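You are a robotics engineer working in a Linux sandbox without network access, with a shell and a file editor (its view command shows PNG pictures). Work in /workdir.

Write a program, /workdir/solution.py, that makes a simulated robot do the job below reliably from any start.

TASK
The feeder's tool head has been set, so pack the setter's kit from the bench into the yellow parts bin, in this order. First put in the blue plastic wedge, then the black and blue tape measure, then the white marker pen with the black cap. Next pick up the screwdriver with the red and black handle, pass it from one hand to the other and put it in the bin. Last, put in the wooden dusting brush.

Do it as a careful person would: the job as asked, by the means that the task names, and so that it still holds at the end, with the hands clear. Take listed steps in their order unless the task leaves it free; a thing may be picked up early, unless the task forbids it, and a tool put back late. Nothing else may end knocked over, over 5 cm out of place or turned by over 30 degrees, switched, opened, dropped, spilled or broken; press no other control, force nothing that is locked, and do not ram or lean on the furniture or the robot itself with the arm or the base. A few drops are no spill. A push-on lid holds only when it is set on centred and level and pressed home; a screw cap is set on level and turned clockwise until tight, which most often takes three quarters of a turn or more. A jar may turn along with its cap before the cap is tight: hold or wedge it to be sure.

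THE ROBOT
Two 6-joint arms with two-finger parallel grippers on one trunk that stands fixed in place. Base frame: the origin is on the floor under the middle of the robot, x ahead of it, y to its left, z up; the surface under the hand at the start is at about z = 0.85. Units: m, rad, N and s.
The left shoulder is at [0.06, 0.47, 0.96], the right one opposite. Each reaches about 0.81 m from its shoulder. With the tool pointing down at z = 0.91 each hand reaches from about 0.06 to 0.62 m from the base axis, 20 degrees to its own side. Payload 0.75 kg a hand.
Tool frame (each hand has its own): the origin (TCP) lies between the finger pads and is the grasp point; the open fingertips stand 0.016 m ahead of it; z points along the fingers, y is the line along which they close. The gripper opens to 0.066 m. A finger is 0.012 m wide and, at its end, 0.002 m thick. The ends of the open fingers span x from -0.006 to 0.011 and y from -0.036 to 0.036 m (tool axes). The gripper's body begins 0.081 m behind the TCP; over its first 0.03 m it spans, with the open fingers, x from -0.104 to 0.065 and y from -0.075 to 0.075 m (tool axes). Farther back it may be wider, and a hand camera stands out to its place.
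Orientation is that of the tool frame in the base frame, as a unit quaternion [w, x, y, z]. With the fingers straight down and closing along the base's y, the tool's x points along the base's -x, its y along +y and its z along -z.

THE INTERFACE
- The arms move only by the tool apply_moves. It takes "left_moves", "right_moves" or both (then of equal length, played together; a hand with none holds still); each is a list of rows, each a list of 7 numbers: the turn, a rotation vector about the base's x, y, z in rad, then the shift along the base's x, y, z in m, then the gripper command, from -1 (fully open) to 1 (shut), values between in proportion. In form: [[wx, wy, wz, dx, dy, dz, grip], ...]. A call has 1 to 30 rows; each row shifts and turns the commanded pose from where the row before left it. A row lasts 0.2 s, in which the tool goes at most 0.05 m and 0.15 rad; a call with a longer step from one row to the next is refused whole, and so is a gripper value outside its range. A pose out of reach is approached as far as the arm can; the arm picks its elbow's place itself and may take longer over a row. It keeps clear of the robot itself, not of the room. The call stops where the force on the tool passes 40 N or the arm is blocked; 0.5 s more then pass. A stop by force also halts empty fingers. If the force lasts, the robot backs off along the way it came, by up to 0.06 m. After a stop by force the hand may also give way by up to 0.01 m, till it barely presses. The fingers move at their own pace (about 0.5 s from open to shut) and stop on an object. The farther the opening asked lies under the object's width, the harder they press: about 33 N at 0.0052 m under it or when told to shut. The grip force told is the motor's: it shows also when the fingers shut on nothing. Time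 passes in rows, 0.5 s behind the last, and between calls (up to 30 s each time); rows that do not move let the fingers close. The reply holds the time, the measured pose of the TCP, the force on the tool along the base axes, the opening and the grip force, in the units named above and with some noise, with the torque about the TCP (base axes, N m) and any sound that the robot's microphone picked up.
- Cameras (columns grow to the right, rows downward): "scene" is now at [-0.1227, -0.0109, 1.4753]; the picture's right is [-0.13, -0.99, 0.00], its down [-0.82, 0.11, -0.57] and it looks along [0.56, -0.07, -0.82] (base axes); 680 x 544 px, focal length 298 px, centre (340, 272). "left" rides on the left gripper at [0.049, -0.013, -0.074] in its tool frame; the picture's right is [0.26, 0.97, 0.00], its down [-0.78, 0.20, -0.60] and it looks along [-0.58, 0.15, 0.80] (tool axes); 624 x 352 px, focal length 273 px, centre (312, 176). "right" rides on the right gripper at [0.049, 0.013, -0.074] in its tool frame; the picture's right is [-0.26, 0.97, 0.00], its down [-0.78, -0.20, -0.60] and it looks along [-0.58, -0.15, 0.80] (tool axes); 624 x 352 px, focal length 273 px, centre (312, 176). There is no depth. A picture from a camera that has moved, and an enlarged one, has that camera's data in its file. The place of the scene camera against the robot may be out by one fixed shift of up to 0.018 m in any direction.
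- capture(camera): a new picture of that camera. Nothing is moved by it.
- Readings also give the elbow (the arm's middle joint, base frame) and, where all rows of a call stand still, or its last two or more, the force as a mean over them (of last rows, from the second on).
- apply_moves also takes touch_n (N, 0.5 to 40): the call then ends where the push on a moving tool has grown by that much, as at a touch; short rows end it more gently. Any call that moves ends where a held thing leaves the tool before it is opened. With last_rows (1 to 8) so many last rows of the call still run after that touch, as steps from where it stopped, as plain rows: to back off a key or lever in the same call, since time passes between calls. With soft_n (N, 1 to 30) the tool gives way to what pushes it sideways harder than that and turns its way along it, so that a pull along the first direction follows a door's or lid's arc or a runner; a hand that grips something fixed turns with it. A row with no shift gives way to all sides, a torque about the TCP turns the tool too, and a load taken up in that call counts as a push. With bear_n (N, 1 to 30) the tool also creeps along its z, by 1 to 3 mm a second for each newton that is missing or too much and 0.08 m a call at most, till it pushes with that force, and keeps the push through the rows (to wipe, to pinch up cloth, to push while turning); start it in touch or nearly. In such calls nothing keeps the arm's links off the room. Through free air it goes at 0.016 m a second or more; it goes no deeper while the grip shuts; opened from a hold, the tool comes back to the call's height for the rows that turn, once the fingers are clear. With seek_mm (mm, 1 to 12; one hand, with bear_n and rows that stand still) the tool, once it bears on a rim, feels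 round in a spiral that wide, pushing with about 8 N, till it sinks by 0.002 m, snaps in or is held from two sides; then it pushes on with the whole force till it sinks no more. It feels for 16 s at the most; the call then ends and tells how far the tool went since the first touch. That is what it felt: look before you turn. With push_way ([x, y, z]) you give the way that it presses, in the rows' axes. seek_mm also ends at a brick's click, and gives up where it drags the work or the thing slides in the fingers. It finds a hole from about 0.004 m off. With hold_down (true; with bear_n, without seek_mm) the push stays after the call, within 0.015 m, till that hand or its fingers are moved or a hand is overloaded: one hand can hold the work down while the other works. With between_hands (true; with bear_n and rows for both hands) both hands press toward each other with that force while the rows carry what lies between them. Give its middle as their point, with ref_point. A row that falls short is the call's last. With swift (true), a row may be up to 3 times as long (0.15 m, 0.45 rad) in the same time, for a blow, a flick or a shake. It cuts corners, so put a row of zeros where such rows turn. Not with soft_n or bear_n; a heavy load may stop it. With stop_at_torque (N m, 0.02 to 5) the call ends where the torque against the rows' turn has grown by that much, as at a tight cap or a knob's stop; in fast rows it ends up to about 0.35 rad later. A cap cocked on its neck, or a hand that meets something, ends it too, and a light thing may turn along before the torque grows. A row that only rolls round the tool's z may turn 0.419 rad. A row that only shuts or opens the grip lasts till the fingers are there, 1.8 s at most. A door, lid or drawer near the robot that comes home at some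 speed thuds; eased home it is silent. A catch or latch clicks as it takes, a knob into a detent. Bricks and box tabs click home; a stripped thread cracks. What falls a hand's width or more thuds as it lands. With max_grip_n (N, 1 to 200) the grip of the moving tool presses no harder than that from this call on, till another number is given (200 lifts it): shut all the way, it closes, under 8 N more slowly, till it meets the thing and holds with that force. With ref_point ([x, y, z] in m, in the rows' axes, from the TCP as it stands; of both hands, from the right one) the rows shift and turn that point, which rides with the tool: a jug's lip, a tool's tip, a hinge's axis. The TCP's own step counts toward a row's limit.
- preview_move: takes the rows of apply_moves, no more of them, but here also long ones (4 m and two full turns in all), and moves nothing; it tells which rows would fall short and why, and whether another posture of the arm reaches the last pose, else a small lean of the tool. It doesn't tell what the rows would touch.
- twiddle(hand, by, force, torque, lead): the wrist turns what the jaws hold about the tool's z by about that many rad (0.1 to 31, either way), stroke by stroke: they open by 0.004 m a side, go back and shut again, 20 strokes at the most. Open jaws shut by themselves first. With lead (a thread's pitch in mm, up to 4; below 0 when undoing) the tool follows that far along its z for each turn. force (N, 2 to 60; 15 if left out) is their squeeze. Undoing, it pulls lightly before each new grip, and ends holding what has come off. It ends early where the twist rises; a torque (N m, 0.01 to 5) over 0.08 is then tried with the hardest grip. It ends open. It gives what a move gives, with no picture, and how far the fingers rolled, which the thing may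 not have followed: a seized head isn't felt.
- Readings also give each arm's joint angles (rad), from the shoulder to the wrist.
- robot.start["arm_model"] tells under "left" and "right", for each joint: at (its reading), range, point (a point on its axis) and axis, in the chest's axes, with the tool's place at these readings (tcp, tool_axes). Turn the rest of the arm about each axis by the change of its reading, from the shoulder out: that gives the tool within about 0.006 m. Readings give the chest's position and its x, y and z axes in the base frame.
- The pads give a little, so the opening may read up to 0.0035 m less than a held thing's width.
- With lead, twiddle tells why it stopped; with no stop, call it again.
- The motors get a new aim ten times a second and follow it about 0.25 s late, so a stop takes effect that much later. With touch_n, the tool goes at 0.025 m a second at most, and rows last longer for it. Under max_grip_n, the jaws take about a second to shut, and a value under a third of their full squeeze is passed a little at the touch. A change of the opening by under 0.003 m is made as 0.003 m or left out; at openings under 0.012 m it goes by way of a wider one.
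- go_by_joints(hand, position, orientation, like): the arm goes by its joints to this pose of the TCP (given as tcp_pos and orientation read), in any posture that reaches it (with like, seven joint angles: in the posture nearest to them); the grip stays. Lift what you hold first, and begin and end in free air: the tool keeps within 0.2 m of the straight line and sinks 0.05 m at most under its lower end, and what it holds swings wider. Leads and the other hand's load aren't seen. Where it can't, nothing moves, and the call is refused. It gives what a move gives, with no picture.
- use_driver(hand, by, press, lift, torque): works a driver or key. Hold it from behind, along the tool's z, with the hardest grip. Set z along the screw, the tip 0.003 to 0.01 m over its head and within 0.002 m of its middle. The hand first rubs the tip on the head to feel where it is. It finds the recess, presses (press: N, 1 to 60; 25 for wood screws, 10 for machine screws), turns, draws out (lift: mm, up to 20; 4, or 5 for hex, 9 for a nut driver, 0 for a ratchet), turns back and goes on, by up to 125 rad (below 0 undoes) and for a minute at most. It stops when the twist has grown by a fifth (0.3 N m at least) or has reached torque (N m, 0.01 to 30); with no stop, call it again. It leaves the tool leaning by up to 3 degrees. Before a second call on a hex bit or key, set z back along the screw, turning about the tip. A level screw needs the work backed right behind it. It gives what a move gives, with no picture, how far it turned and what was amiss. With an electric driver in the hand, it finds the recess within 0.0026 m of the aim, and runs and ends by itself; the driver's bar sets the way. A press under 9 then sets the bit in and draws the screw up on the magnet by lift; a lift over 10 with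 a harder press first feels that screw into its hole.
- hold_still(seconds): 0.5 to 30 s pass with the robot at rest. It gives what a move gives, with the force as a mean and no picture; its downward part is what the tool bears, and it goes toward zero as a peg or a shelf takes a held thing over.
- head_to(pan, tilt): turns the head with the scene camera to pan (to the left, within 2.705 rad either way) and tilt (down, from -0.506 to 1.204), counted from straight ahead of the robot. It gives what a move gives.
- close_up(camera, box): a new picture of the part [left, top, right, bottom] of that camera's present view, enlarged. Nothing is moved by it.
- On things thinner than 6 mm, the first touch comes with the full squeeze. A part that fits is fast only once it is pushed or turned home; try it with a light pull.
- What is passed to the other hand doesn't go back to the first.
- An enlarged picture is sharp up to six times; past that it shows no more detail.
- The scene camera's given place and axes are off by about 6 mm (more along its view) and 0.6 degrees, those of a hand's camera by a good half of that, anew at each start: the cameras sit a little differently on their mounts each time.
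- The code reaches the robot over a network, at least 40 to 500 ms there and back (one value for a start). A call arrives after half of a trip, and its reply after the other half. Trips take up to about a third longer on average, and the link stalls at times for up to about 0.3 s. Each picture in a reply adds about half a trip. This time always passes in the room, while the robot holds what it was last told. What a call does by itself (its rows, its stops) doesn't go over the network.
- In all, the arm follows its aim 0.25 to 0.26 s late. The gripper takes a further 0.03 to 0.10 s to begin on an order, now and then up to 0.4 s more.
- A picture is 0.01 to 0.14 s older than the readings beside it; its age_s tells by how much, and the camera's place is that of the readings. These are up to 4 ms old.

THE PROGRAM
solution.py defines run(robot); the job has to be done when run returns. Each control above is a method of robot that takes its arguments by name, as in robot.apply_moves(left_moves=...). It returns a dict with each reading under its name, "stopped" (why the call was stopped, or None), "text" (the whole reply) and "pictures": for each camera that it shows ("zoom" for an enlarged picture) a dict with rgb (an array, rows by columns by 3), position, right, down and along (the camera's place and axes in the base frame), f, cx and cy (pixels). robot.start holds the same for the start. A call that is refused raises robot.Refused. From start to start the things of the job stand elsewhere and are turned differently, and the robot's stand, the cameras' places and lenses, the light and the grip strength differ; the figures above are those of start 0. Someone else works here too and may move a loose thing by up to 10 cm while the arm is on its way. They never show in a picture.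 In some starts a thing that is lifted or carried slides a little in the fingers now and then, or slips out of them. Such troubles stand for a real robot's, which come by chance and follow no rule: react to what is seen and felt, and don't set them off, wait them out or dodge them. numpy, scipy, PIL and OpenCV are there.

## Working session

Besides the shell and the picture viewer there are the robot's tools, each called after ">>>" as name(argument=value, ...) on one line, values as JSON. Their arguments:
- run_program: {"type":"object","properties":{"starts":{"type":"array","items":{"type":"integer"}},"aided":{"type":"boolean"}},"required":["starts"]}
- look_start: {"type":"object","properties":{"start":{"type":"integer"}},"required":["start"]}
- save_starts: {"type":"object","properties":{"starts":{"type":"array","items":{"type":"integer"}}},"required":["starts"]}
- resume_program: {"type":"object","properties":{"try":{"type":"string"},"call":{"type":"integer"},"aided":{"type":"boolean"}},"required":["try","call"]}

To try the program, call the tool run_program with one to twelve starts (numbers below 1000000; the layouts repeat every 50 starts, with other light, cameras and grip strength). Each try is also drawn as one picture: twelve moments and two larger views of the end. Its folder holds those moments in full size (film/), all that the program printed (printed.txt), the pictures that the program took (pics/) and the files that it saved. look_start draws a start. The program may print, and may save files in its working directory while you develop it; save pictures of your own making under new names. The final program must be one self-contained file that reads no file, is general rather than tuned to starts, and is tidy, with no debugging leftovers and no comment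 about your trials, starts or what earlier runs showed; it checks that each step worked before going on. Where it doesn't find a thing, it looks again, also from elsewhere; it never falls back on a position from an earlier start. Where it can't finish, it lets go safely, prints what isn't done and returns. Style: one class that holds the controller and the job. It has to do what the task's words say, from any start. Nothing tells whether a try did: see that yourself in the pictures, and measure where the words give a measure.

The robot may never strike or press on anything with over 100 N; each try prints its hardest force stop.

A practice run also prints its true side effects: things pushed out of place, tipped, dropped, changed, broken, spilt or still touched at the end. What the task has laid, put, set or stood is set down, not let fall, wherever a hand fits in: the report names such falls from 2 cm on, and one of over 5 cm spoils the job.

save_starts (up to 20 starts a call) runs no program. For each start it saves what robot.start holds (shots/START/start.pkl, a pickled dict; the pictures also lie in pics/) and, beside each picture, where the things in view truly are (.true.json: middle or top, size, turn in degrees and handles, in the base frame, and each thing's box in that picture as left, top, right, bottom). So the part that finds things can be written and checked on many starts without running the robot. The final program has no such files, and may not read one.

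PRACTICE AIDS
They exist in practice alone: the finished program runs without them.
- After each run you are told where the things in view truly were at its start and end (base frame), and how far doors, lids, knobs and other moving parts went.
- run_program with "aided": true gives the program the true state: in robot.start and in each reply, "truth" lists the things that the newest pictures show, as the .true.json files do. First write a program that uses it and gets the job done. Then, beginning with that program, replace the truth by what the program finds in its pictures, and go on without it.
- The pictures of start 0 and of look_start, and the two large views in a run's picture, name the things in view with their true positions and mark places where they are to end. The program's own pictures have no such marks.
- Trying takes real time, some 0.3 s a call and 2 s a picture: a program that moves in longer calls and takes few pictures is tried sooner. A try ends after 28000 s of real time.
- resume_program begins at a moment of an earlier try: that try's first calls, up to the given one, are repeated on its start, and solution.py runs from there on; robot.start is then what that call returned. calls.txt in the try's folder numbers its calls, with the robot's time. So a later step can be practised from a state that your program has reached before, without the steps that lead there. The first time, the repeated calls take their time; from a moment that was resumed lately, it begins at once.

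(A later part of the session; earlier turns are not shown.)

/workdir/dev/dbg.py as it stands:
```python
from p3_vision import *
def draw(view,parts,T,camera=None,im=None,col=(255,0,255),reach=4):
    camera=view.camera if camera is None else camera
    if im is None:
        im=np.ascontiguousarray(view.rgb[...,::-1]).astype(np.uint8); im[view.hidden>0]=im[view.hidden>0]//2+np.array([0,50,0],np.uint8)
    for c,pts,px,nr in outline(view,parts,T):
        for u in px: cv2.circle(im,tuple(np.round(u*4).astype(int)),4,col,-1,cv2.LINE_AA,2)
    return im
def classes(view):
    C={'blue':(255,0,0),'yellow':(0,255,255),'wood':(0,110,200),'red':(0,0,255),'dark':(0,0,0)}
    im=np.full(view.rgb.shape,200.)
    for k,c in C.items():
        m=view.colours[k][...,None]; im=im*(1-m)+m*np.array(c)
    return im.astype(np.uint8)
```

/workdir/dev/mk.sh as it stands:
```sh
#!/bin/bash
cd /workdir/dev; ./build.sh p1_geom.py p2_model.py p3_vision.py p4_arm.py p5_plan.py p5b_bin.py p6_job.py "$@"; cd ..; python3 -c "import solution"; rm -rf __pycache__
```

>>> run_program(starts=[38,39,40,41,42,43,44,45,46,47,48,49])

```text
start 38: the program ran to its end; ended at 486 s after 315 calls; force stops 0; side effects: none; picture: runs/046_start38/film.png
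truly, at the start (base frame, m): pile wedge middle [0.411, 0.265, 0.861], turned 85.0 degrees; parts bin middle [0.436, 0.001, 0.912], turned -116.0 degrees; tape measure middle [0.29, -0.296, 0.883], turned -149.0 degrees; marker pen middle [0.305, 0.196, 0.859], turned 42.0 degrees; cross screwdriver middle [0.415, -0.383, 0.865], turned -102.0 degrees; dusting brush middle [0.522, 0.302, 0.873], turned -79.0 degrees
truly, at the end (base frame, m): pile wedge middle [0.394, 0.006, 0.865], turned 155.0 degrees; parts bin middle [0.436, 0.001, 0.912], turned -116.0 degrees; tape measure middle [0.525, -0.009, 0.887], turned 80.0 degrees; marker pen middle [0.468, -0.004, 0.862], turned 98.0 degrees; cross screwdriver middle [0.43, -0.006, 0.879], turned -28.0 degrees; dusting brush middle [0.427, 0.03, 0.888], turned 139.0 degrees; pile ticket middle [0.53, -0.5, 0.85], its own corners [[0.495, -0.435, 0.85], [0.489, -0.561, 0.85], [0.565, -0.565, 0.85], [0.571, -0.439, 0.851]], 100% lying open; pile ticket middle [0.53, -0.35, 0.85], its own corners [[0.49, -0.288, 0.85], [0.494, -0.415, 0.85], [0.57, -0.412, 0.851], [0.566, -0.285, 0.85]], 100% lying open; wiping cloth middle [0.567, 0.498, 0.851], its own corners [[0.461, 0.618, 0.851], [0.464, 0.381, 0.851], [0.665, 0.381, 0.851], [0.662, 0.618, 0.851]], 100% lying open

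start 39: the program ran to its end; ended at 703 s after 375 calls; force stops 0; side effects: none; picture: runs/046_start39/film.png
truly, at the start (base frame, m): pile wedge middle [0.474, 0.222, 0.861], turned -78.0 degrees; parts bin middle [0.482, -0.042, 0.912], turned -156.0 degrees; tape measure middle [0.431, -0.271, 0.883], turned -141.0 degrees; marker pen middle [0.321, 0.199, 0.859], turned -151.0 degrees; cross screwdriver middle [0.382, -0.353, 0.865], turned -9.0 degrees; dusting brush middle [0.592, 0.231, 0.873], turned -79.0 degrees
truly, at the end (base frame, m): pile wedge middle [0.462, -0.008, 0.865], turned 112.0 degrees; parts bin middle [0.482, -0.042, 0.912], turned -156.0 degrees; tape measure middle [0.493, -0.132, 0.887], turned 24.0 degrees; marker pen middle [0.51, -0.041, 0.865], turned -99.0 degrees; cross screwdriver middle [0.495, -0.026, 0.878], turned -42.0 degrees; dusting brush middle [0.496, -0.054, 0.896], turned -29.0 degrees

start 40: the program ran to its end; ended at 571 s after 350 calls; force stops 0; side effects: none; picture: runs/046_start40/film.png
truly, at the start (base frame, m): pile wedge middle [0.432, 0.153, 0.861], turned -149.0 degrees; parts bin middle [0.356, -0.055, 0.912], turned -80.0 degrees; tape measure middle [0.312, -0.227, 0.883], turned -91.0 degrees; marker pen middle [0.378, 0.282, 0.859], turned -62.0 degrees; cross screwdriver middle [0.482, -0.315, 0.865], turned -85.0 degrees; dusting brush middle [0.595, 0.126, 0.873], turned 37.0 degrees
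truly, at the end (base frame, m): pile wedge middle [0.383, -0.092, 0.865], turned -167.0 degrees; parts bin middle [0.418, -0.08, 0.912], turned -79.0 degrees; tape measure middle [0.493, -0.037, 0.887], turned -87.0 degrees; marker pen middle [0.434, -0.094, 0.869], turned 56.0 degrees; cross screwdriver middle [0.412, -0.101, 0.883], turned 9.0 degrees; dusting brush middle [0.419, -0.064, 0.894], turned -24.0 degrees

start 41: the program ran to its end; ended at 464 s after 324 calls; force stops 0; side effects: none; picture: runs/046_start41/film.png
truly, at the start (base frame, m): pile wedge middle [0.518, 0.257, 0.861], turned 140.0 degrees; parts bin middle [0.406, -0.073, 0.912], turned 111.0 degrees; tape measure middle [0.359, -0.366, 0.883], turned -163.0 degrees; marker pen middle [0.376, 0.127, 0.859], turned 152.0 degrees; cross screwdriver middle [0.545, -0.42, 0.865], turned 87.0 degrees; dusting brush middle [0.648, 0.206, 0.873], turned 86.0 degrees
truly, at the end (base frame, m): pile wedge middle [0.388, -0.088, 0.865], turned 154.0 degrees; parts bin middle [0.408, -0.077, 0.912], turned 110.0 degrees; tape measure middle [0.497, -0.071, 0.887], turned 102.0 degrees; marker pen middle [0.461, -0.067, 0.864], turned -101.0 degrees; cross screwdriver middle [0.406, -0.087, 0.874], turned 51.0 degrees; dusting brush middle [0.374, -0.073, 0.89], turned -141.0 degrees

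start 42: the program ran to its end; ended at 524 s after 307 calls; force stops 0; side effects: none; picture: runs/046_start42/film.png
truly, at the start (base frame, m): pile wedge middle [0.377, 0.402, 0.861], turned 115.0 degrees; parts bin middle [0.314, 0.027, 0.912], turned -41.0 degrees; tape measure middle [0.292, -0.342, 0.883], turned 122.0 degrees; marker pen middle [0.264, 0.403, 0.859], turned -92.0 degrees; cross screwdriver middle [0.375, -0.218, 0.865], turned 31.0 degrees; dusting brush middle [0.478, 0.218, 0.873], turned -13.0 degrees; pile ticket middle [0.53, -0.45, 0.85], its own corners [[0.495, -0.385, 0.85], [0.489, -0.511, 0.85], [0.565, -0.515, 0.85], [0.571, -0.389, 0.851]], 100% lying open; pile ticket middle [0.53, -0.3, 0.85], its own corners [[0.49, -0.238, 0.85], [0.494, -0.365, 0.85], [0.57, -0.362, 0.851], [0.566, -0.235, 0.85]], 100% lying open; ticket pad middle [0.55, -0.62, 0.855], turned -86.0 degrees
truly, at the end (base frame, m): pile wedge middle [0.328, 0.055, 0.865], turned -131.0 degrees; parts bin middle [0.314, 0.027, 0.912], turned -41.0 degrees; tape measure middle [0.243, -0.014, 0.887], turned -35.0 degrees; marker pen middle [0.35, -0.023, 0.864], turned -132.0 degrees; cross screwdriver middle [0.336, 0.013, 0.866], turned -133.0 degrees; dusting brush middle [0.33, 0.057, 0.891], turned 55.0 degrees; pile ticket middle [0.53, -0.45, 0.85], its own corners [[0.495, -0.385, 0.85], [0.489, -0.511, 0.85], [0.565, -0.515, 0.85], [0.571, -0.389, 0.851]], 100% lying open; wiping cloth middle [0.567, 0.548, 0.851], its own corners [[0.461, 0.668, 0.851], [0.464, 0.431, 0.851], [0.665, 0.431, 0.851], [0.662, 0.668, 0.851]], 100% lying open
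truly, parts that move: spray bottle trigger turns from 0 (shut) to 20 (open) degrees: -0 at the start, -0 to -0 on the way, -0 at the end

start 43: the program ran to its end; ended at 468 s after 314 calls; force stops 0; side effects: none; picture: runs/046_start43/film.png
truly, at the start (base frame, m): pile wedge middle [0.414, 0.16, 0.861], turned -149.0 degrees; parts bin middle [0.293, -0.037, 0.912], turned 168.0 degrees; tape measure middle [0.245, -0.333, 0.883], turned 162.0 degrees; marker pen middle [0.276, 0.305, 0.859], turned 108.0 degrees; cross screwdriver middle [0.437, -0.237, 0.865], turned 82.0 degrees; dusting brush middle [0.484, 0.261, 0.873], turned -166.0 degrees; pile ticket middle [0.53, -0.45, 0.85], its own corners [[0.495, -0.385, 0.85], [0.489, -0.511, 0.85], [0.565, -0.515, 0.85], [0.571, -0.389, 0.851]], 100% lying open; pile ticket middle [0.53, -0.3, 0.85], its own corners [[0.49, -0.238, 0.85], [0.494, -0.365, 0.85], [0.57, -0.362, 0.851], [0.566, -0.235, 0.85]], 100% lying open; ticket pad middle [0.55, -0.62, 0.855], turned -86.0 degrees
truly, at the end (base frame, m): pile wedge middle [0.292, -0.003, 0.865], turned -102.0 degrees; parts bin middle [0.294, -0.039, 0.912], turned 168.0 degrees; tape measure middle [0.248, -0.122, 0.887], turned -11.0 degrees; marker pen middle [0.302, 0.036, 0.869], turned -164.0 degrees; cross screwdriver middle [0.318, -0.038, 0.877], turned -92.0 degrees; dusting brush middle [0.297, -0.043, 0.898], turned -69.0 degrees; pile ticket middle [0.53, -0.45, 0.85], its own corners [[0.495, -0.385, 0.85], [0.489, -0.511, 0.85], [0.565, -0.515, 0.85], [0.571, -0.389, 0.851]], 100% lying open

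start 44: the program ran to its end; ended at 476 s after 309 calls; force stops 0; side effects: none; picture: runs/046_start44/film.png
truly, at the start (base frame, m): pile wedge middle [0.339, 0.333, 0.861], turned 17.0 degrees; parts bin middle [0.38, 0.05, 0.912], turned -90.0 degrees; tape measure middle [0.364, -0.128, 0.883], turned -29.0 degrees; marker pen middle [0.379, 0.214, 0.859], turned -93.0 degrees; cross screwdriver middle [0.448, -0.203, 0.865], turned 81.0 degrees; dusting brush middle [0.512, 0.378, 0.873], turned -105.0 degrees; pile ticket middle [0.53, -0.4, 0.85], its own corners [[0.495, -0.335, 0.85], [0.489, -0.461, 0.85], [0.565, -0.465, 0.85], [0.571, -0.339, 0.851]], 100% lying open; ticket pad middle [0.55, -0.57, 0.855], turned -86.0 degrees; pile ticket middle [0.53, -0.25, 0.85], its own corners [[0.49, -0.188, 0.85], [0.494, -0.315, 0.85], [0.57, -0.312, 0.851], [0.566, -0.185, 0.85]], 100% lying open
truly, at the end (base frame, m): pile wedge middle [0.34, 0.039, 0.865], turned 0.0 degrees; parts bin middle [0.38, 0.05, 0.912], turned -90.0 degrees; tape measure middle [0.435, 0.019, 0.882], turned 90.0 degrees; marker pen middle [0.299, 0.054, 0.87], turned 68.0 degrees; cross screwdriver middle [0.372, 0.072, 0.873], turned 24.0 degrees; dusting brush middle [0.374, 0.039, 0.897], turned -135.0 degrees; pile ticket middle [0.53, -0.4, 0.85], its own corners [[0.495, -0.335, 0.85], [0.489, -0.461, 0.85], [0.565, -0.465, 0.85], [0.571, -0.339, 0.851]], 100% lying open; ticket pad middle [0.55, -0.57, 0.855], turned -86.0 degrees

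start 45: the program ran to its end; ended at 516 s after 351 calls; force stops 0; side effects: none; picture: runs/046_start45/film.png
truly, at the start (base frame, m): pile wedge middle [0.391, 0.164, 0.861], turned -18.0 degrees; parts bin middle [0.34, -0.035, 0.912], turned 58.0 degrees; tape measure middle [0.262, -0.232, 0.883], turned -99.0 degrees; marker pen middle [0.338, 0.331, 0.859], turned -1.0 degrees; cross screwdriver middle [0.438, -0.31, 0.865], turned 74.0 degrees; dusting brush middle [0.49, 0.308, 0.873], turned 40.0 degrees; sponge middle [0.63, 0.25, 0.866]
truly, at the end (base frame, m): pile wedge middle [0.318, -0.014, 0.865], turned 147.0 degrees; parts bin middle [0.34, -0.035, 0.912], turned 58.0 degrees; tape measure middle [0.399, -0.099, 0.887], turned 64.0 degrees; marker pen middle [0.376, -0.053, 0.864], turned 79.0 degrees; cross screwdriver middle [0.364, -0.023, 0.878], turned -2.0 degrees; dusting brush middle [0.365, -0.054, 0.897], turned 23.0 degrees; pile ticket middle [0.53, -0.5, 0.85], its own corners [[0.495, -0.435, 0.85], [0.489, -0.561, 0.85], [0.565, -0.565, 0.85], [0.571, -0.439, 0.851]], 100% lying open; pile ticket middle [0.53, -0.35, 0.85], its own corners [[0.49, -0.288, 0.85], [0.494, -0.415, 0.85], [0.57, -0.412, 0.851], [0.566, -0.285, 0.85]], 100% lying open; wiping cloth middle [0.567, 0.498, 0.851], its own corners [[0.461, 0.618, 0.851], [0.464, 0.381, 0.851], [0.665, 0.381, 0.851], [0.662, 0.618, 0.851]], 100% lying open
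truly, parts that move: spray bottle trigger turns from 0 (shut) to 20 (open) degrees: -0 at the start, -0 to -0 on the way, -0 at the end

start 46: the program ran to its end; ended at 523 s after 288 calls; force stops 0; side effects: screwdriver on the floor; picture: runs/046_start46/film.png
truly, at the start (base frame, m): pile wedge middle [0.485, 0.442, 0.861], turned 162.0 degrees; parts bin middle [0.398, 0.043, 0.912], turned -93.0 degrees; tape measure middle [0.396, -0.313, 0.883], turned -131.0 degrees; marker pen middle [0.426, 0.318, 0.859], turned 112.0 degrees; cross screwdriver middle [0.529, -0.114, 0.865], turned 164.0 degrees; dusting brush middle [0.706, 0.258, 0.873], turned -1.0 degrees
truly, at the end (base frame, m): pile wedge middle [0.359, 0.04, 0.865], turned -3.0 degrees; parts bin middle [0.396, 0.043, 0.912], turned -93.0 degrees; tape measure middle [0.449, 0.01, 0.883], turned 83.0 degrees; marker pen middle [0.324, 0.054, 0.869], turned -121.0 degrees; dusting brush middle [0.706, 0.258, 0.873], turned -1.0 degrees
truly, parts that move: spray bottle trigger turns from 0 (shut) to 20 (open) degrees: -0 at the start, -0 to -0 on the way, -0 at the end
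Stopped: the screwdriver is nowhere to be seen within reach. Not packed: screwdriver, dusting brush

start 47: the program ran to its end; ended at 449 s after 270 calls; force stops 0; side effects: none; picture: runs/046_start47/film.png
truly, at the start (base frame, m): pile wedge middle [0.442, 0.15, 0.861], turned -136.0 degrees; parts bin middle [0.439, -0.014, 0.912], turned -85.0 degrees; tape measure middle [0.387, -0.198, 0.883], turned 35.0 degrees; marker pen middle [0.396, 0.341, 0.859], turned -121.0 degrees; cross screwdriver middle [0.464, -0.384, 0.865], turned -35.0 degrees; dusting brush middle [0.657, 0.12, 0.873], turned -127.0 degrees
truly, at the end (base frame, m): pile wedge middle [0.407, -0.018, 0.865], turned -44.0 degrees; parts bin middle [0.439, -0.014, 0.912], turned -85.0 degrees; tape measure middle [0.474, 0.013, 0.87], turned 95.0 degrees; marker pen middle [0.362, -0.016, 0.87], turned -110.0 degrees; cross screwdriver middle [0.436, -0.03, 0.883], turned -16.0 degrees; dusting brush middle [0.657, 0.12, 0.873], turned -127.0 degrees
Stopped: neither hand can get at the dusting brush. Not packed: dusting brush

start 48: the program ran to its end; ended at 513 s after 322 calls; force stops 0; side effects: none; picture: runs/046_start48/film.png
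truly, at the start (base frame, m): pile wedge middle [0.57, 0.142, 0.861], turned 166.0 degrees; parts bin middle [0.448, -0.08, 0.912], turned 32.0 degrees; tape measure middle [0.412, -0.301, 0.883], turned 175.0 degrees; marker pen middle [0.496, 0.297, 0.859], turned 55.0 degrees; cross screwdriver middle [0.523, -0.342, 0.865], turned -84.0 degrees; dusting brush middle [0.616, 0.29, 0.873], turned -109.0 degrees
truly, at the end (base frame, m): pile wedge middle [0.421, -0.053, 0.865], turned -58.0 degrees; parts bin middle [0.447, -0.079, 0.912], turned 32.0 degrees; tape measure middle [0.467, -0.158, 0.887], turned 38.0 degrees; marker pen middle [0.446, -0.025, 0.875], turned 102.0 degrees; cross screwdriver middle [0.424, -0.084, 0.889], turned 152.0 degrees; dusting brush middle [0.423, -0.041, 0.901], turned 155.0 degrees

start 49: the program ran to its end; ended at 576 s after 371 calls; force stops 0; side effects: none; picture: runs/046_start49/film.png
truly, at the start (base frame, m): pile wedge middle [0.479, 0.267, 0.861], turned -81.0 degrees; parts bin middle [0.347, -0.116, 0.912], turned 20.0 degrees; tape measure middle [0.356, -0.302, 0.883], turned 99.0 degrees; marker pen middle [0.372, 0.351, 0.859], turned -58.0 degrees; cross screwdriver middle [0.462, -0.364, 0.865], turned -60.0 degrees; dusting brush middle [0.547, 0.115, 0.873], turned -54.0 degrees
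truly, at the end (base frame, m): pile wedge middle [0.329, -0.106, 0.865], turned 100.0 degrees; parts bin middle [0.347, -0.116, 0.912], turned 20.0 degrees; tape measure middle [0.4, -0.181, 0.887], turned 12.0 degrees; marker pen middle [0.341, -0.115, 0.874], turned -48.0 degrees; cross screwdriver middle [0.325, -0.139, 0.888], turned -93.0 degrees; dusting brush middle [0.341, -0.162, 0.908], turned 93.0 degrees
```

View /workdir/runs/046_start46/film.png

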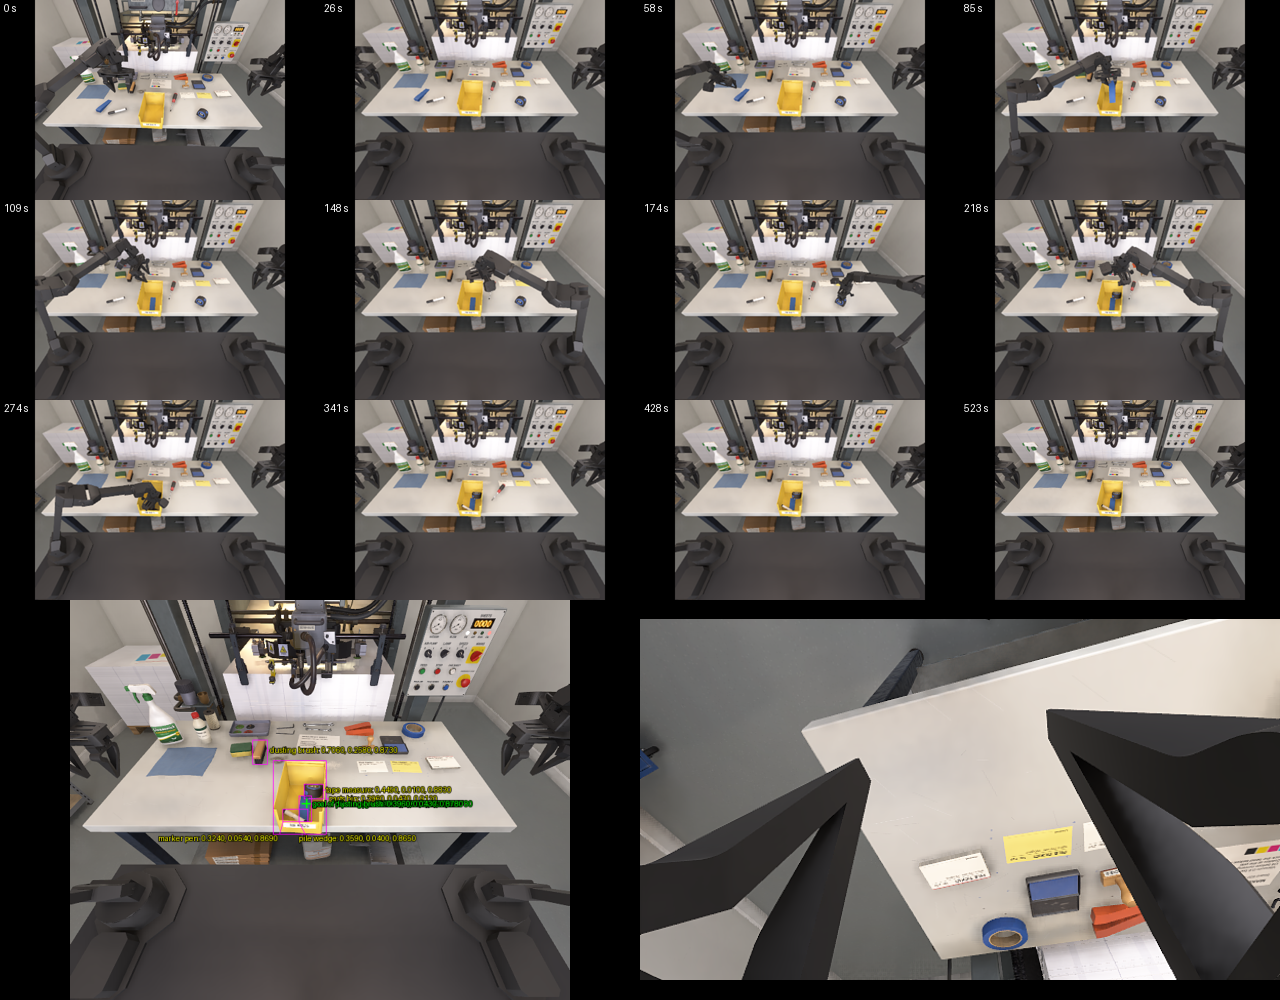

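View /workdir/runs/046_start47/film.png

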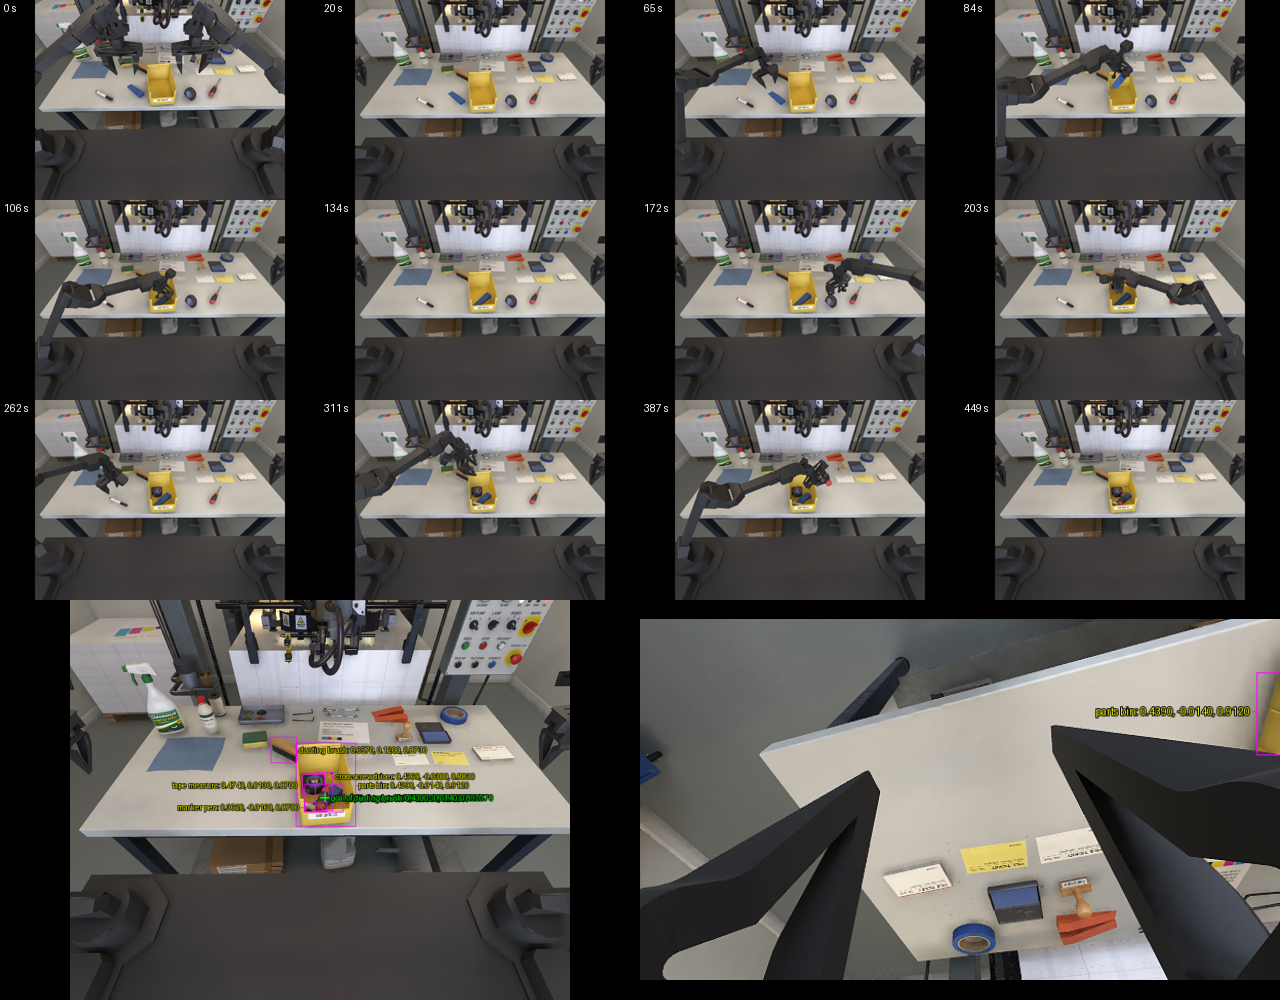

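```bash
cd /workdir; cp solution.py dev/solution_run046.py; ls runs/046_start46 runs/046_start46/pics | head -150; cat dev/debug.py; cat dev/sv.py
```

```text
runs/046_start46:
calls.txt
film
film.png
pics
printed.txt
solution.py

runs/046_start46/pics:
000_left.json
000_left.png
000_right.json
000_right.png
000_scene.json
000_scene.png
007_scene.json
007_scene.png
008_zoom.json
008_zoom.png
009_zoom.json
009_zoom.png
014_left.json
014_left.png
018_left.json
018_left.png
021_left.json
021_left.png
026_zoom.json
026_zoom.png
027_left.json
027_left.png
031_zoom.json
031_zoom.png
032_left.json
032_left.png
034_left.json
034_left.png
047_left.json
047_left.png
050_left.json
050_left.png
051_zoom.json
051_zoom.png
070_left.json
070_left.png
071_zoom.json
071_zoom.png
083_left.json
083_left.png
087_left.json
087_left.png
090_zoom.json
090_zoom.png
094_right.json
094_right.png
098_right.json
098_right.png
102_right.json
102_right.png
105_zoom.json
105_zoom.png
106_right.json
106_right.png
108_right.json
108_right.png
122_right.json
122_right.png
124_right.json
124_right.png
125_zoom.json
125_zoom.png
144_right.json
144_right.png
145_zoom.json
145_zoom.png
155_right.json
155_right.png
159_right.json
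159_right.png
163_zoom.json
163_zoom.png
166_zoom.json
166_zoom.png
167_left.json
167_left.png
169_left.json
169_left.png
181_left.json
181_left.png
185_left.json
185_left.png
186_zoom.json
186_zoom.png
201_left.json
201_left.png
202_zoom.json
202_zoom.png
211_left.json
211_left.png
214_left.json
214_left.png
217_zoom.json
217_zoom.png
220_zoom.json
220_zoom.png
221_right.json
221_right.png
223_right.json
223_right.png
241_zoom.json
241_zoom.png
242_zoom.json
242_zoom.png
245_zoom.json
245_zoom.png
246_right.json
246_right.png
248_right.json
248_right.png
250_right.json
250_right.png
254_zoom.json
254_zoom.png
255_right.json
255_right.png
257_right.json
257_right.png
270_right.json
270_right.png
278_zoom.json
278_zoom.png
279_zoom.json
279_zoom.png
283_right.json
283_right.png
286_right.json
286_right.png
289_zoom.json
289_zoom.png
290_zoom.json
290_zoom.png
292_zoom.json
292_zoom.png
295_left.json
295_left.png
297_left.json
297_left.png
300_right.json
300_right.png
304_right.json
from p6_job import *
#---8<---

import pickle, time, traceback
np.set_printoptions(precision=3, suppress=True, linewidth=200)
SHORT={'pile wedge':'wedge','parts bin':'bin','tape measure':'tape','marker pen':'marker','cross screwdriver':'screwdriver','dusting brush':'brush'}
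def mm(v): return np.round(np.asarray(v)*1000).astype(int)
def dg(v): return np.round(np.degrees(v),1)
class Spy:
    def __init__(s,robot): s.r=robot; s.start=robot.start; s.Refused=robot.Refused; s.truth={}; s.n=0; s.pics=[]; s.log=None; s.fresh=[]; s.calls=[]
    def __getattr__(s,k):
        f=getattr(s.r,k)
        def g(**kw):
            o=f(**kw); s.n+=1
            s.calls.append((k,kw,{a:b for a,b in o.items() if a not in('pictures','truth')},{h:c.copy() for h,c in s.owner.commands.items()}))
            t=o.get('truth')
            if t and o.get('pictures'):
                t=t['things'] if isinstance(t,dict) else t
                s.fresh=[SHORT[x['name']] for x in t if x['name'] in SHORT]
                s.truth.update({SHORT[x['name']]:x for x in t if x['name'] in SHORT})
            if o.get('pictures'): s.pic=list(o['pictures'].values())[0]
            if o.get('stopped'): s.log('   stop:',o['stopped'][:90])
            for l in o.get('text','').splitlines():
                if any(w in l for w in('sound','heard','short','thud')): s.log('   text:',l[:150])
            return o
        return g
_sight,_fit,_judge=sight,fit,judge
class Debug(KitPacker):
    def __init__(s,robot):
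        s.lines=[]; s.views=[]; robot.log=s.log; robot.owner=s
        KitPacker.__init__(s,robot)
        global judge
        def judge(view,name,seen,strict=False):
            seen=_judge(view,name,seen,strict)
            if hasattr(view,'rec'): view.rec['seen'].append((name,view.camera.copy(),seen.guess,seen.pose,seen.quality,seen.shown,np.packbits(view.hidden>0)))
            return seen
    def log(s,*a): s.lines.append('%3d %5.1f '%(s.robot.n,s.readings['t'])+' '.join(str(x) for x in a))
    def keep(s,v,tag):
        p=dict(s.robot.pic); p['rgb']=cv2.imencode('.jpg',np.ascontiguousarray(p['rgb'][...,::-1]),[1,97,cv2.IMWRITE_JPEG_SAMPLING_FACTOR,cv2.IMWRITE_JPEG_SAMPLING_FACTOR_444])[1]
        v.rec=dict(pic=p,tag=tag,n=s.robot.n,seen=[],truth=dict(s.robot.truth),camera=s.camera(v,s.errors),mount=s.mounts.get(v.source),gap={h:s.gap(h) for h in OTHER},errors=s.errors.copy(),source=v.source,joints=getattr(v,'joints',None),given=getattr(v,'given',None),poses=dict(s.poses),packed=dict(s.packed),held={h:(x.name,x.hold) for h,x in s.held.items() if x},tools={h:s.tool(h) for h in OTHER},blind=np.packbits(v.blind>0))
        s.views.append(v.rec); s.log('view',len(s.views)-1,tag); return v
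    def hand_view(s,h): return s.keep(super().hand_view(h),h)
    def scene_view(s,points=None): return s.keep(super().scene_view(points),'scene')
    def err(s,n):
        t=s.robot.truth.get(n)
        if not t or n not in s.poses: return ''
        return 'err %s %.1f'%(mm(s.poses[n][:2,3]-t['centre'][:2]),(np.degrees(heading(s.poses[n]))-t['yaw']+90)%180-90)
    def fuse(s,view,name,seen):
        ok=super().fuse(view,name,seen)
        s.log('  fuse',name,'q%.2f sh%.2f'%(seen.quality,seen.shown),'' if ok else 'REJECT',s.err(name)); return ok
    def discover(s,view,name,places):
        ok=super().discover(view,name,places); s.log('  discover',name,ok); return ok
    def plan_hold(s,h,n,spans):
        p=super().plan_hold(h,n,spans); s.log('PLAN hold',h,n,'c%d fall %d'%(mm(p.cost),mm(p.fall)),'at',mm(pinched(p.hold))); return p
    def plan_setting_down(s,h,t):
        T=super().plan_setting_down(h,t); s.log('PLAN SETDOWN',h,t,T.goal[:3,3],'c',mm(T.cost)); return T
    def inspect(s,h,n):
        ok=super().inspect(h,n); B=s.poses['bin']; s.views[-1]['after']=dict(s.packed); T=s.robot.truth
        s.log('INSPECT',n,ok,*['%s%s'%(k[:3],mm((B@P)[:3,3]-T[k]['centre']) if k in T else mm(P[:3,3])) for k,P in s.packed.items()],'| fell',mm(s.let-(T[n]['centre'][2] if n in T else (B@s.packed.get(n,B))[2,3])),'tilt',T.get(n,{}).get('tilt')); return ok
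    def plan_grasp(s,h,n,m):
        p=super().plan_grasp(h,n,m); s.log('PLAN grasp',h,n,'c%d'%mm(p.cost),p.possible,'at',mm(pinched(p.hold))); return p
    def plan_placing(s,h,m,near=None):
        p=super().plan_placing(h,m,near); s.log('PLAN place',h,'c%d fall %d'%(mm(p.cost),mm(p.fall)),mm(p.best[:2]),dg(p.best[2:]),'z',mm(p.goal[2,3]),'tilt',dg(np.arccos(-p.goal[2,2]))); return p
    def plan_pass(s,g):
        p=super().plan_pass(g); s.log('PLAN pass',p.giver[:3,3],'giver at',mm(pinched(s.held[g].hold)),'taker at',mm(pinched(inverse(p.on_thing)))); return p
    easing=False; let=0
    def follow(s,h,path):
        ok=super().follow(h,path)
        if s.easing: s.log('      stage z',mm(path[-1][2,3]),mm((s.tool(h)-path[-1])[:3,3]),dg(turn_between(path[-1],s.tool(h))),'F',s.readings[h+'_force'],'lag',mm((s.reported(h)-forward(h,s.commands[h]))[2,3]),'d',mm(stretch(h,path[-1])))
        return ok
    def feel_to(s,h,goal):
        s.easing=True; d=super().feel_to(h,goal); s.easing=False; s.log('ease',h,mm((s.tool(h)-goal)[:3,3]),dg(turn_between(goal,s.tool(h))),'F',s.readings[h+'_force']); return d
    def open_to(s,h,g,**k):
        super().open_to(h,g,**k)
        if g<FULL_GAP: s.log('grip',h,mm(g),'->',round(s.gap(h)*1000,1),s.readings[h+'_finger_force'])
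    def check_hold(s,h):
        b=s.held[h].hold if s.held[h] else None; ok=super().check_hold(h)
        if ok:
            x=s.held[h]; D=x.hold@inverse(b); s.views[-1]['after']=x.hold; s.log('hold',x.name,'q',[round(float(z[4]),2) for z in s.views[-1]['seen']],'moved',mm(D[:3,3]),dg(turn_between(b,x.hold)),'gap',round(s.gap(h)*1000,1),s.holderr(h))
        else: s.log('LOST',h)
        return ok
    def holderr(s,h):
        x=s.held[h]; t=s.robot.truth.get(x.name); P=s.tool(h)@x.hold
        if not t or x.name not in s.robot.fresh: return ''
        return 'ERR %s yaw %.0f slope %.0f/%s'%(mm(s.tool(h)[:3,:3].T@(P[:3,3]-t['centre'])),(np.degrees(heading(P))-t['yaw']+90)%180-90,np.degrees(np.arcsin(P[2,0])),t.get('tilt'))
    def reach_for_offer(s,t,on):
        P=super().reach_for_offer(t,on); o=s.views[-1]['seen'][-1]; s.log('offer q%.2f'%o[4],mm((o[3]-o[2])[:3,3]),dg(turn_between(o[2],o[3]))); return P
    def travel(s,h,goal,**k):
        ok=super().travel(h,goal,**k)
        if not ok or distance(s.tool(h),goal)>.025: s.log('TRAVEL',h,ok,mm((s.tool(h)-goal)[:3,3]))
        return ok
    def let_go(s,h,gap):
        x=s.held[h]; P=s.tool(h)@x.hold
        s.log('RELEASE',x.name,'lowest',mm(apply(P,CLOUDS[x.name])[:,2].min()-BIN_FLOOR),'middle',mm(P[2,3]-s.pit(x.name,0).lowest),'balance',mm(apply(P,[[HOLDS[x.name].balance,0,0]])[0,2]-s.pit(x.name,0).lowest))
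        t=s.robot.truth.get(x.name); s.let=t['centre'][2] if t and x.name in s.robot.fresh else P[2,3]
        return super().let_go(h,gap)
    def reset_command(s,h):
        b=s.reported(h); l=mm((b-forward(h,s.commands[h]))[2,3]); super().reset_command(h); s.log('reset',h,'lag',l,'moved',mm((s.reported(h)-b)[:3,3]),'REFUSED' if h in s.unsure else '')
    def pick(s,n): s.log('PICK',n,'edge %.3f'%s.bench_edge()); return super().pick(n)
    def find(s,n): s.log('FIND',n); return super().find(n)
    def survey(s,*n): s.log('SURVEY',*n); return super().survey(*n)
def run(robot):
    d=Debug(Spy(robot)); t0=time.process_time()
    try: d.run()
    except Exception: d.log(traceback.format_exc()); print(traceback.format_exc()[-600:])
    d.log('errors',dg(d.errors[:12]),mm(d.errors[12:15]),'mount',d.mount_match,'cpu',time.process_time()-t0)
    open('log.txt','w').write('\n'.join(d.lines)+'\n'); pickle.dump(d.views,open('log.pkl','wb')); pickle.dump(d.robot.calls,open('calls.pkl','wb'))
    print('packed',len(d.packed),*['%s %d'%(k.lower(),sum(k in l for l in d.lines)) for k in ('PICK','LOST','SETDOWN','stop:')],'cpu %d'%(time.process_time()-t0))
"""sv.py run idx[,idx..] [cols] [width] [c] -> tmp/a.png ; draws best sighting per name"""
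import sys,pickle,glob
from dbg import *
def load_view(r):
    p=dict(r['pic']); p['rgb']=cv2.imdecode(p['rgb'],1)[...,::-1]
    v=make_view(p,list(r.get('whites',[]))); v.camera=r['camera']; h,w=v.blind.shape
    v.blind=np.unpackbits(r['blind'])[:h*w].reshape(h,w); v.hidden=v.blind.copy(); v.raw=p['rgb']
    return v
def views(run):
    V=pickle.load(open((glob.glob('/workdir/runs/%s/log.pkl'%run)+glob.glob('/workdir/runs/%s*/log.pkl'%run))[0],'rb')); W={}
    for r in V:
        w=W.setdefault(r['source'],[]); r['whites']=list(w)
        if len(w)<12: w.append(bench_colour(cv2.GaussianBlur(cv2.imdecode(r['pic']['rgb'],1)[...,::-1].astype(np.float32),(0,0),.7)))
    return V
if __name__=='__main__':
    V=views(sys.argv[1]); idx=[int(i) for i in sys.argv[2].split(',')]
    cols=int(sys.argv[3]) if len(sys.argv)>3 else 2; W=int(sys.argv[4]) if len(sys.argv)>4 else 624
    opt=sys.argv[5] if len(sys.argv)>5 else ''
    ims=[]
    for i in idx:
        r=V[i]; v=load_view(r)
        im=classes(v) if 'c' in opt else np.ascontiguousarray(v.raw[...,::-1])
        if 'b' in opt: im=np.clip(255*(im/255.)**0.6,0,255).astype(np.uint8)
        best={}
        for s in r['seen']:
            if s[0] not in best or s[4]>best[s[0]][4]: best[s[0]]=s
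        txt='%d %s '%(i,r['tag'])
        for n,s in best.items():
            if s[5]<0.1 or 'n' in opt: continue
            v.camera=s[1]; im=draw(v,SHAPES[n],s[3],im=im,col=(255,0,255) if s[4]>.58 else (0,0,255))
            if 'g' in opt: im=draw(v,SHAPES[n],s[2],im=im,col=(0,255,0))
            txt+='%s%.2f '%(n[:3],s[4])
        if 'h' in opt:
            cs,_=cv2.findContours(v.blind,cv2.RETR_LIST,cv2.CHAIN_APPROX_NONE); cv2.drawContours(im,cs,-1,(0,200,0),1)
        im=cv2.resize(im,(W,round(im.shape[0]*W/im.shape[1])),interpolation=cv2.INTER_AREA)
        cv2.putText(im,txt,(3,14),0,.45,(0,255,255),1); ims.append(im)
    rows=[]
    for k in range(0,len(ims),cols):
        row=ims[k:k+cols]; h=max(i.shape[0] for i in row)
        row=[np.pad(i,((0,h-i.shape[0]),(0,0),(0,0))) for i in row]; row+=[row[0]*0]*(cols-len(row)); rows.append(np.hstack(row))
    cv2.imwrite('/workdir/tmp/a.png',np.vstack(rows))
```

```bash
cd /workdir; sed -n 215,300p runs/046_start46/calls.txt | cut -c1-220; python3 - <<'E'
import cv2,numpy as np
ns=['220_zoom','221_right','223_right','241_zoom','242_zoom','245_zoom','246_right','248_right','250_right','254_zoom','255_right','257_right','270_right','278_zoom','279_zoom']
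ims=[]
for n in ns:
    im=cv2.imread('runs/046_start46/pics/%s.png'%n); im=cv2.resize(im,(420,round(im.shape[0]*420/im.shape[1])),interpolation=cv2.INTER_AREA); im=np.pad(im,((0,340-im.shape[0]),(0,0),(0,0))); cv2.putText(im,n,(3,14),0,.5,(0,255,255),1); ims.append(im)
ims.append(ims[0]*0)
cv2.imwrite('tmp/a.png',np.vstack([np.hstack(ims[i:i+4]) for i in range(0,16,4)]))
E
```

```text
215 358.0 s apply_moves
216 358.1 s capture
217 362.3 s apply_moves
218 364.7 s apply_moves
219 364.9 s close_up
220 365.2 s capture
221 367.2 s apply_moves
222 367.4 s capture
223 369.4 s apply_moves
224 370.3 s apply_moves
225 371.3 s apply_moves
226 372.2 s apply_moves
227 373.1 s apply_moves
228 374.0 s apply_moves
229 374.9 s apply_moves
230 375.8 s apply_moves
231 376.7 s apply_moves
232 378.2 s apply_moves
233 379.5 s apply_moves
234 380.9 s apply_moves
235 381.1 s capture
236 382.7 s apply_moves
237 391.4 s apply_moves
238 393.3 s apply_moves
239 394.2 s go_by_joints
240 395.9 s apply_moves
241 398.8 s apply_moves
242 399.0 s close_up
243 399.6 s close_up
244 401.4 s apply_moves
245 405.7 s apply_moves
246 405.9 s capture
247 412.8 s apply_moves
248 416.3 s apply_moves
249 416.5 s capture
250 423.4 s apply_moves
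251 424.3 s apply_moves
252 424.5 s close_up
253 428.1 s close_up
254 428.7 s close_up
255 430.2 s go_by_joints
256 434.5 s apply_moves
257 434.7 s capture
258 438.1 s apply_moves
259 438.3 s capture
260 441.6 s apply_moves
261 445.8 s apply_moves
262 445.9 s capture
263 453.1 s apply_moves
264 456.4 s apply_moves
265 456.6 s capture
266 462.4 s apply_moves
267 467.0 s apply_moves
268 467.1 s capture
269 470.3 s apply_moves
270 470.5 s capture
271 473.2 s apply_moves
272 477.9 s apply_moves
273 478.1 s capture
274 485.0 s apply_moves
275 487.6 s apply_moves
276 487.7 s capture
277 492.4 s apply_moves
278 497.6 s apply_moves
279 497.8 s capture
280 500.2 s apply_moves
281 500.4 s capture
282 504.3 s apply_moves
283 509.8 s apply_moves
284 510.0 s capture
285 516.8 s apply_moves
286 519.0 s apply_moves
287 519.2 s capture
288 522.9 s apply_moves
```

View /workdir/tmp/a.png

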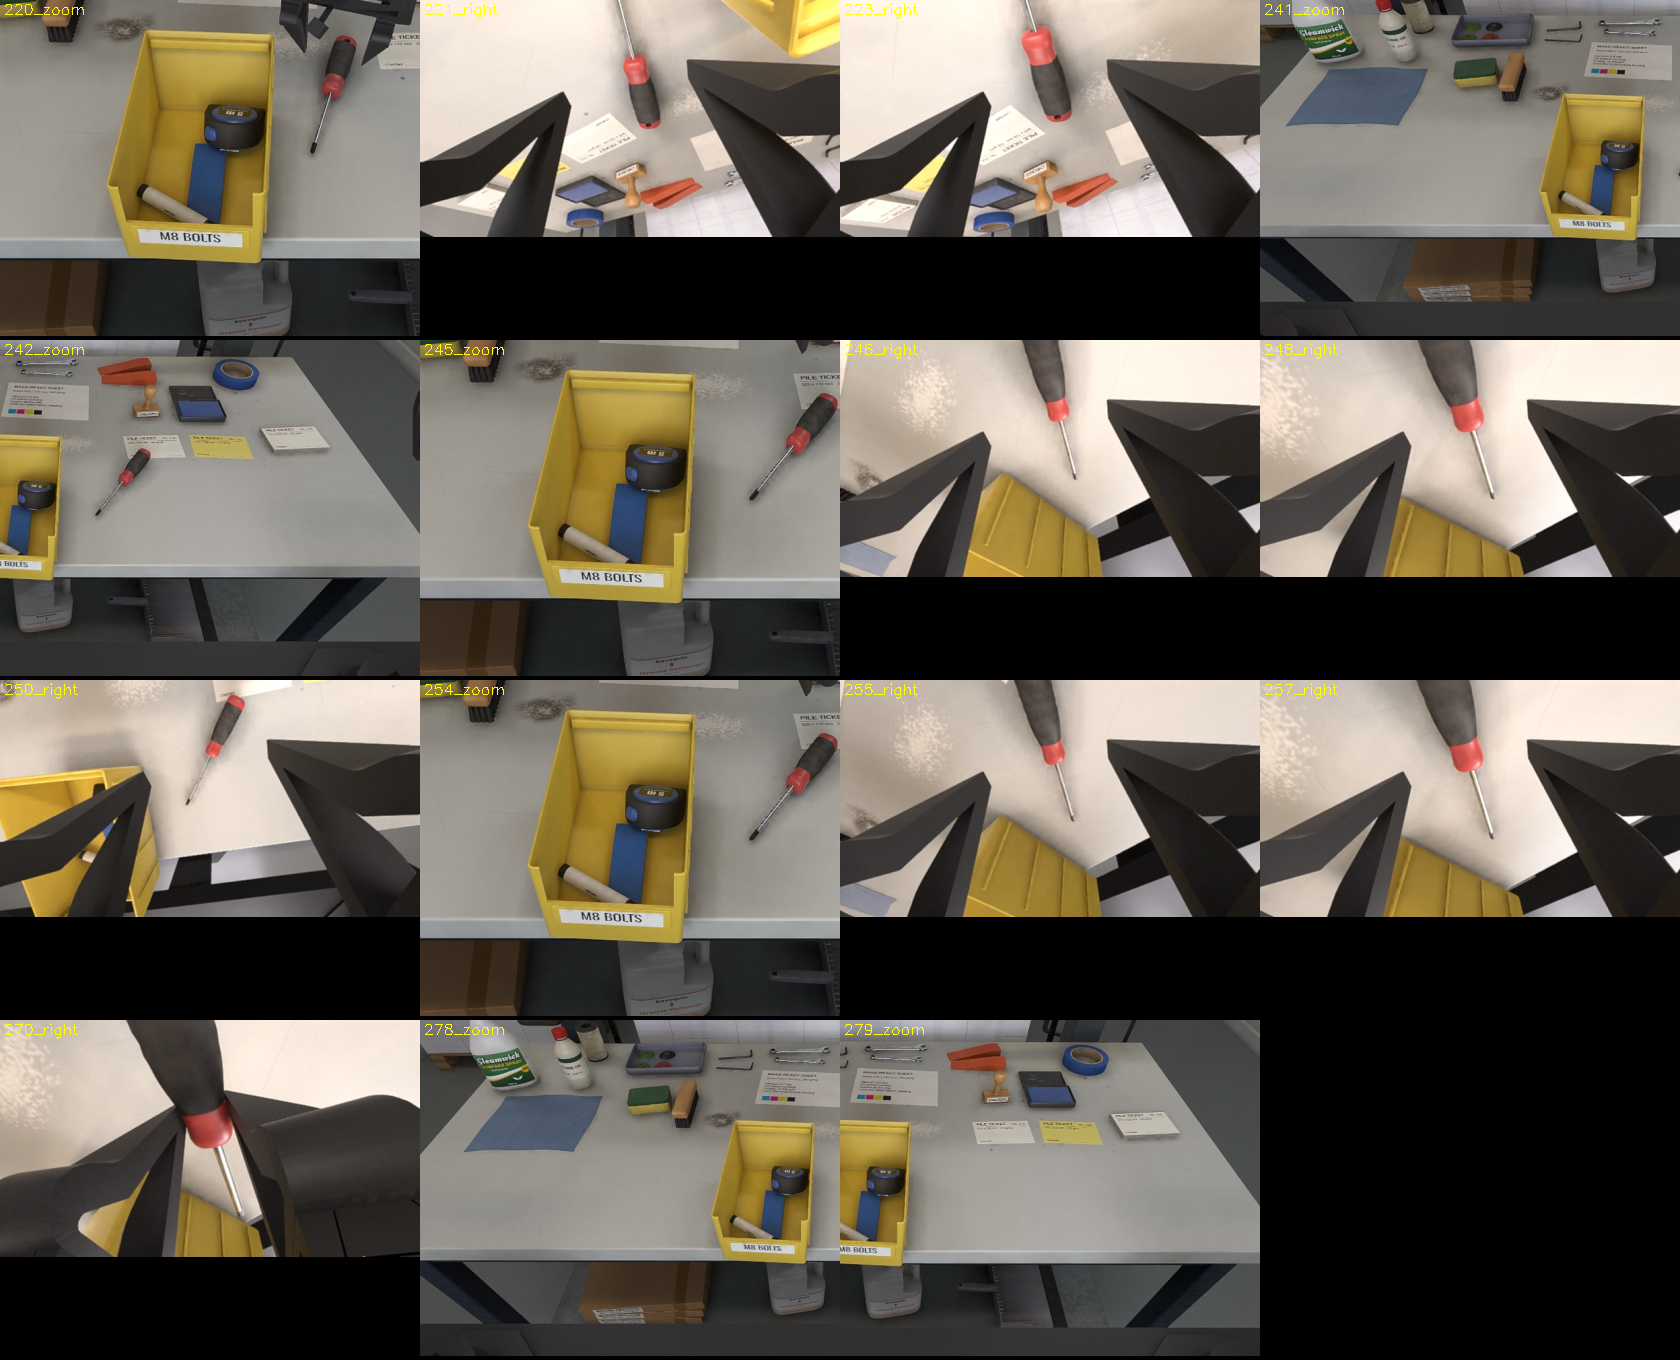

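```bash
cd /workdir; sed -n 180,215p runs/046_start46/calls.txt | cut -c1-220; ls runs/046_start46/film; cd dev; ./mk.sh debug.py
```

```text
180 290.1 s capture
181 297.0 s apply_moves
182 300.1 s apply_moves
183 300.3 s capture
184 307.1 s apply_moves
185 307.3 s close_up
186 313.8 s apply_moves
187 318.0 s apply_moves
188 318.2 s close_up
189 318.5 s capture
190 319.8 s apply_moves
191 320.0 s capture
192 321.6 s apply_moves
193 322.5 s apply_moves
194 323.4 s apply_moves
195 324.3 s apply_moves
196 325.4 s apply_moves
197 326.3 s apply_moves
198 327.3 s apply_moves
199 328.2 s apply_moves
200 329.2 s apply_moves
201 330.7 s apply_moves
202 332.0 s apply_moves
203 333.9 s apply_moves
204 334.8 s go_by_joints
205 336.5 s apply_moves
206 341.5 s apply_moves
207 341.7 s close_up
208 342.4 s close_up
209 347.2 s apply_moves
210 352.3 s apply_moves
211 352.5 s close_up
212 352.9 s capture
213 354.8 s apply_moves
214 355.0 s capture
215 358.0 s apply_moves
00_0s.png
01_26s.png
02_58s.png
03_85s.png
04_109s.png
05_148s.png
06_174s.png
07_218s.png
08_274s.png
09_341s.png
10_428s.png
11_523s.png
```

>>> run_program(starts=[46,47], aided=true)

```text
start 46: the program ran to its end; ended at 595 s after 372 calls; force stops 0; side effects: none; picture: runs/047_start46/film.png
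truly, at the start (base frame, m): pile wedge middle [0.485, 0.442, 0.861], turned 162.0 degrees; parts bin middle [0.398, 0.043, 0.912], turned -93.0 degrees; tape measure middle [0.396, -0.313, 0.883], turned -131.0 degrees; marker pen middle [0.426, 0.318, 0.859], turned 112.0 degrees; cross screwdriver middle [0.529, -0.114, 0.865], turned 164.0 degrees; dusting brush middle [0.706, 0.258, 0.873], turned -1.0 degrees
truly, at the end (base frame, m): pile wedge middle [0.366, 0.056, 0.865], turned -5.0 degrees; parts bin middle [0.398, 0.046, 0.912], turned -94.0 degrees; tape measure middle [0.469, 0.025, 0.88], turned 80.0 degrees; marker pen middle [0.316, 0.049, 0.869], turned 105.0 degrees; cross screwdriver middle [0.383, 0.071, 0.88], turned 26.0 degrees; dusting brush middle [0.39, 0.038, 0.896], turned -141.0 degrees
packed 5 pick 9 lost 0 setdown 0 stop: 1 cpu 74

start 47: the program ran to its end; ended at 459 s after 281 calls; force stops 0; side effects: none; picture: runs/047_start47/film.png
truly, at the start (base frame, m): pile wedge middle [0.442, 0.15, 0.861], turned -136.0 degrees; parts bin middle [0.439, -0.014, 0.912], turned -85.0 degrees; tape measure middle [0.387, -0.198, 0.883], turned 35.0 degrees; marker pen middle [0.396, 0.341, 0.859], turned -121.0 degrees; cross screwdriver middle [0.464, -0.384, 0.865], turned -35.0 degrees; dusting brush middle [0.657, 0.12, 0.873], turned -127.0 degrees
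truly, at the end (base frame, m): pile wedge middle [0.417, -0.011, 0.865], turned -43.0 degrees; parts bin middle [0.439, -0.013, 0.912], turned -85.0 degrees; tape measure middle [0.472, 0.01, 0.87], turned 96.0 degrees; marker pen middle [0.37, -0.025, 0.862], turned -54.0 degrees; cross screwdriver middle [0.436, -0.018, 0.881], turned -8.0 degrees; dusting brush middle [0.657, 0.12, 0.873], turned -127.0 degrees
Stopped: neither hand can get at the dusting brush. Not packed: dusting brush
packed 4 pick 7 lost 0 setdown 0 stop: 0 cpu 68
```

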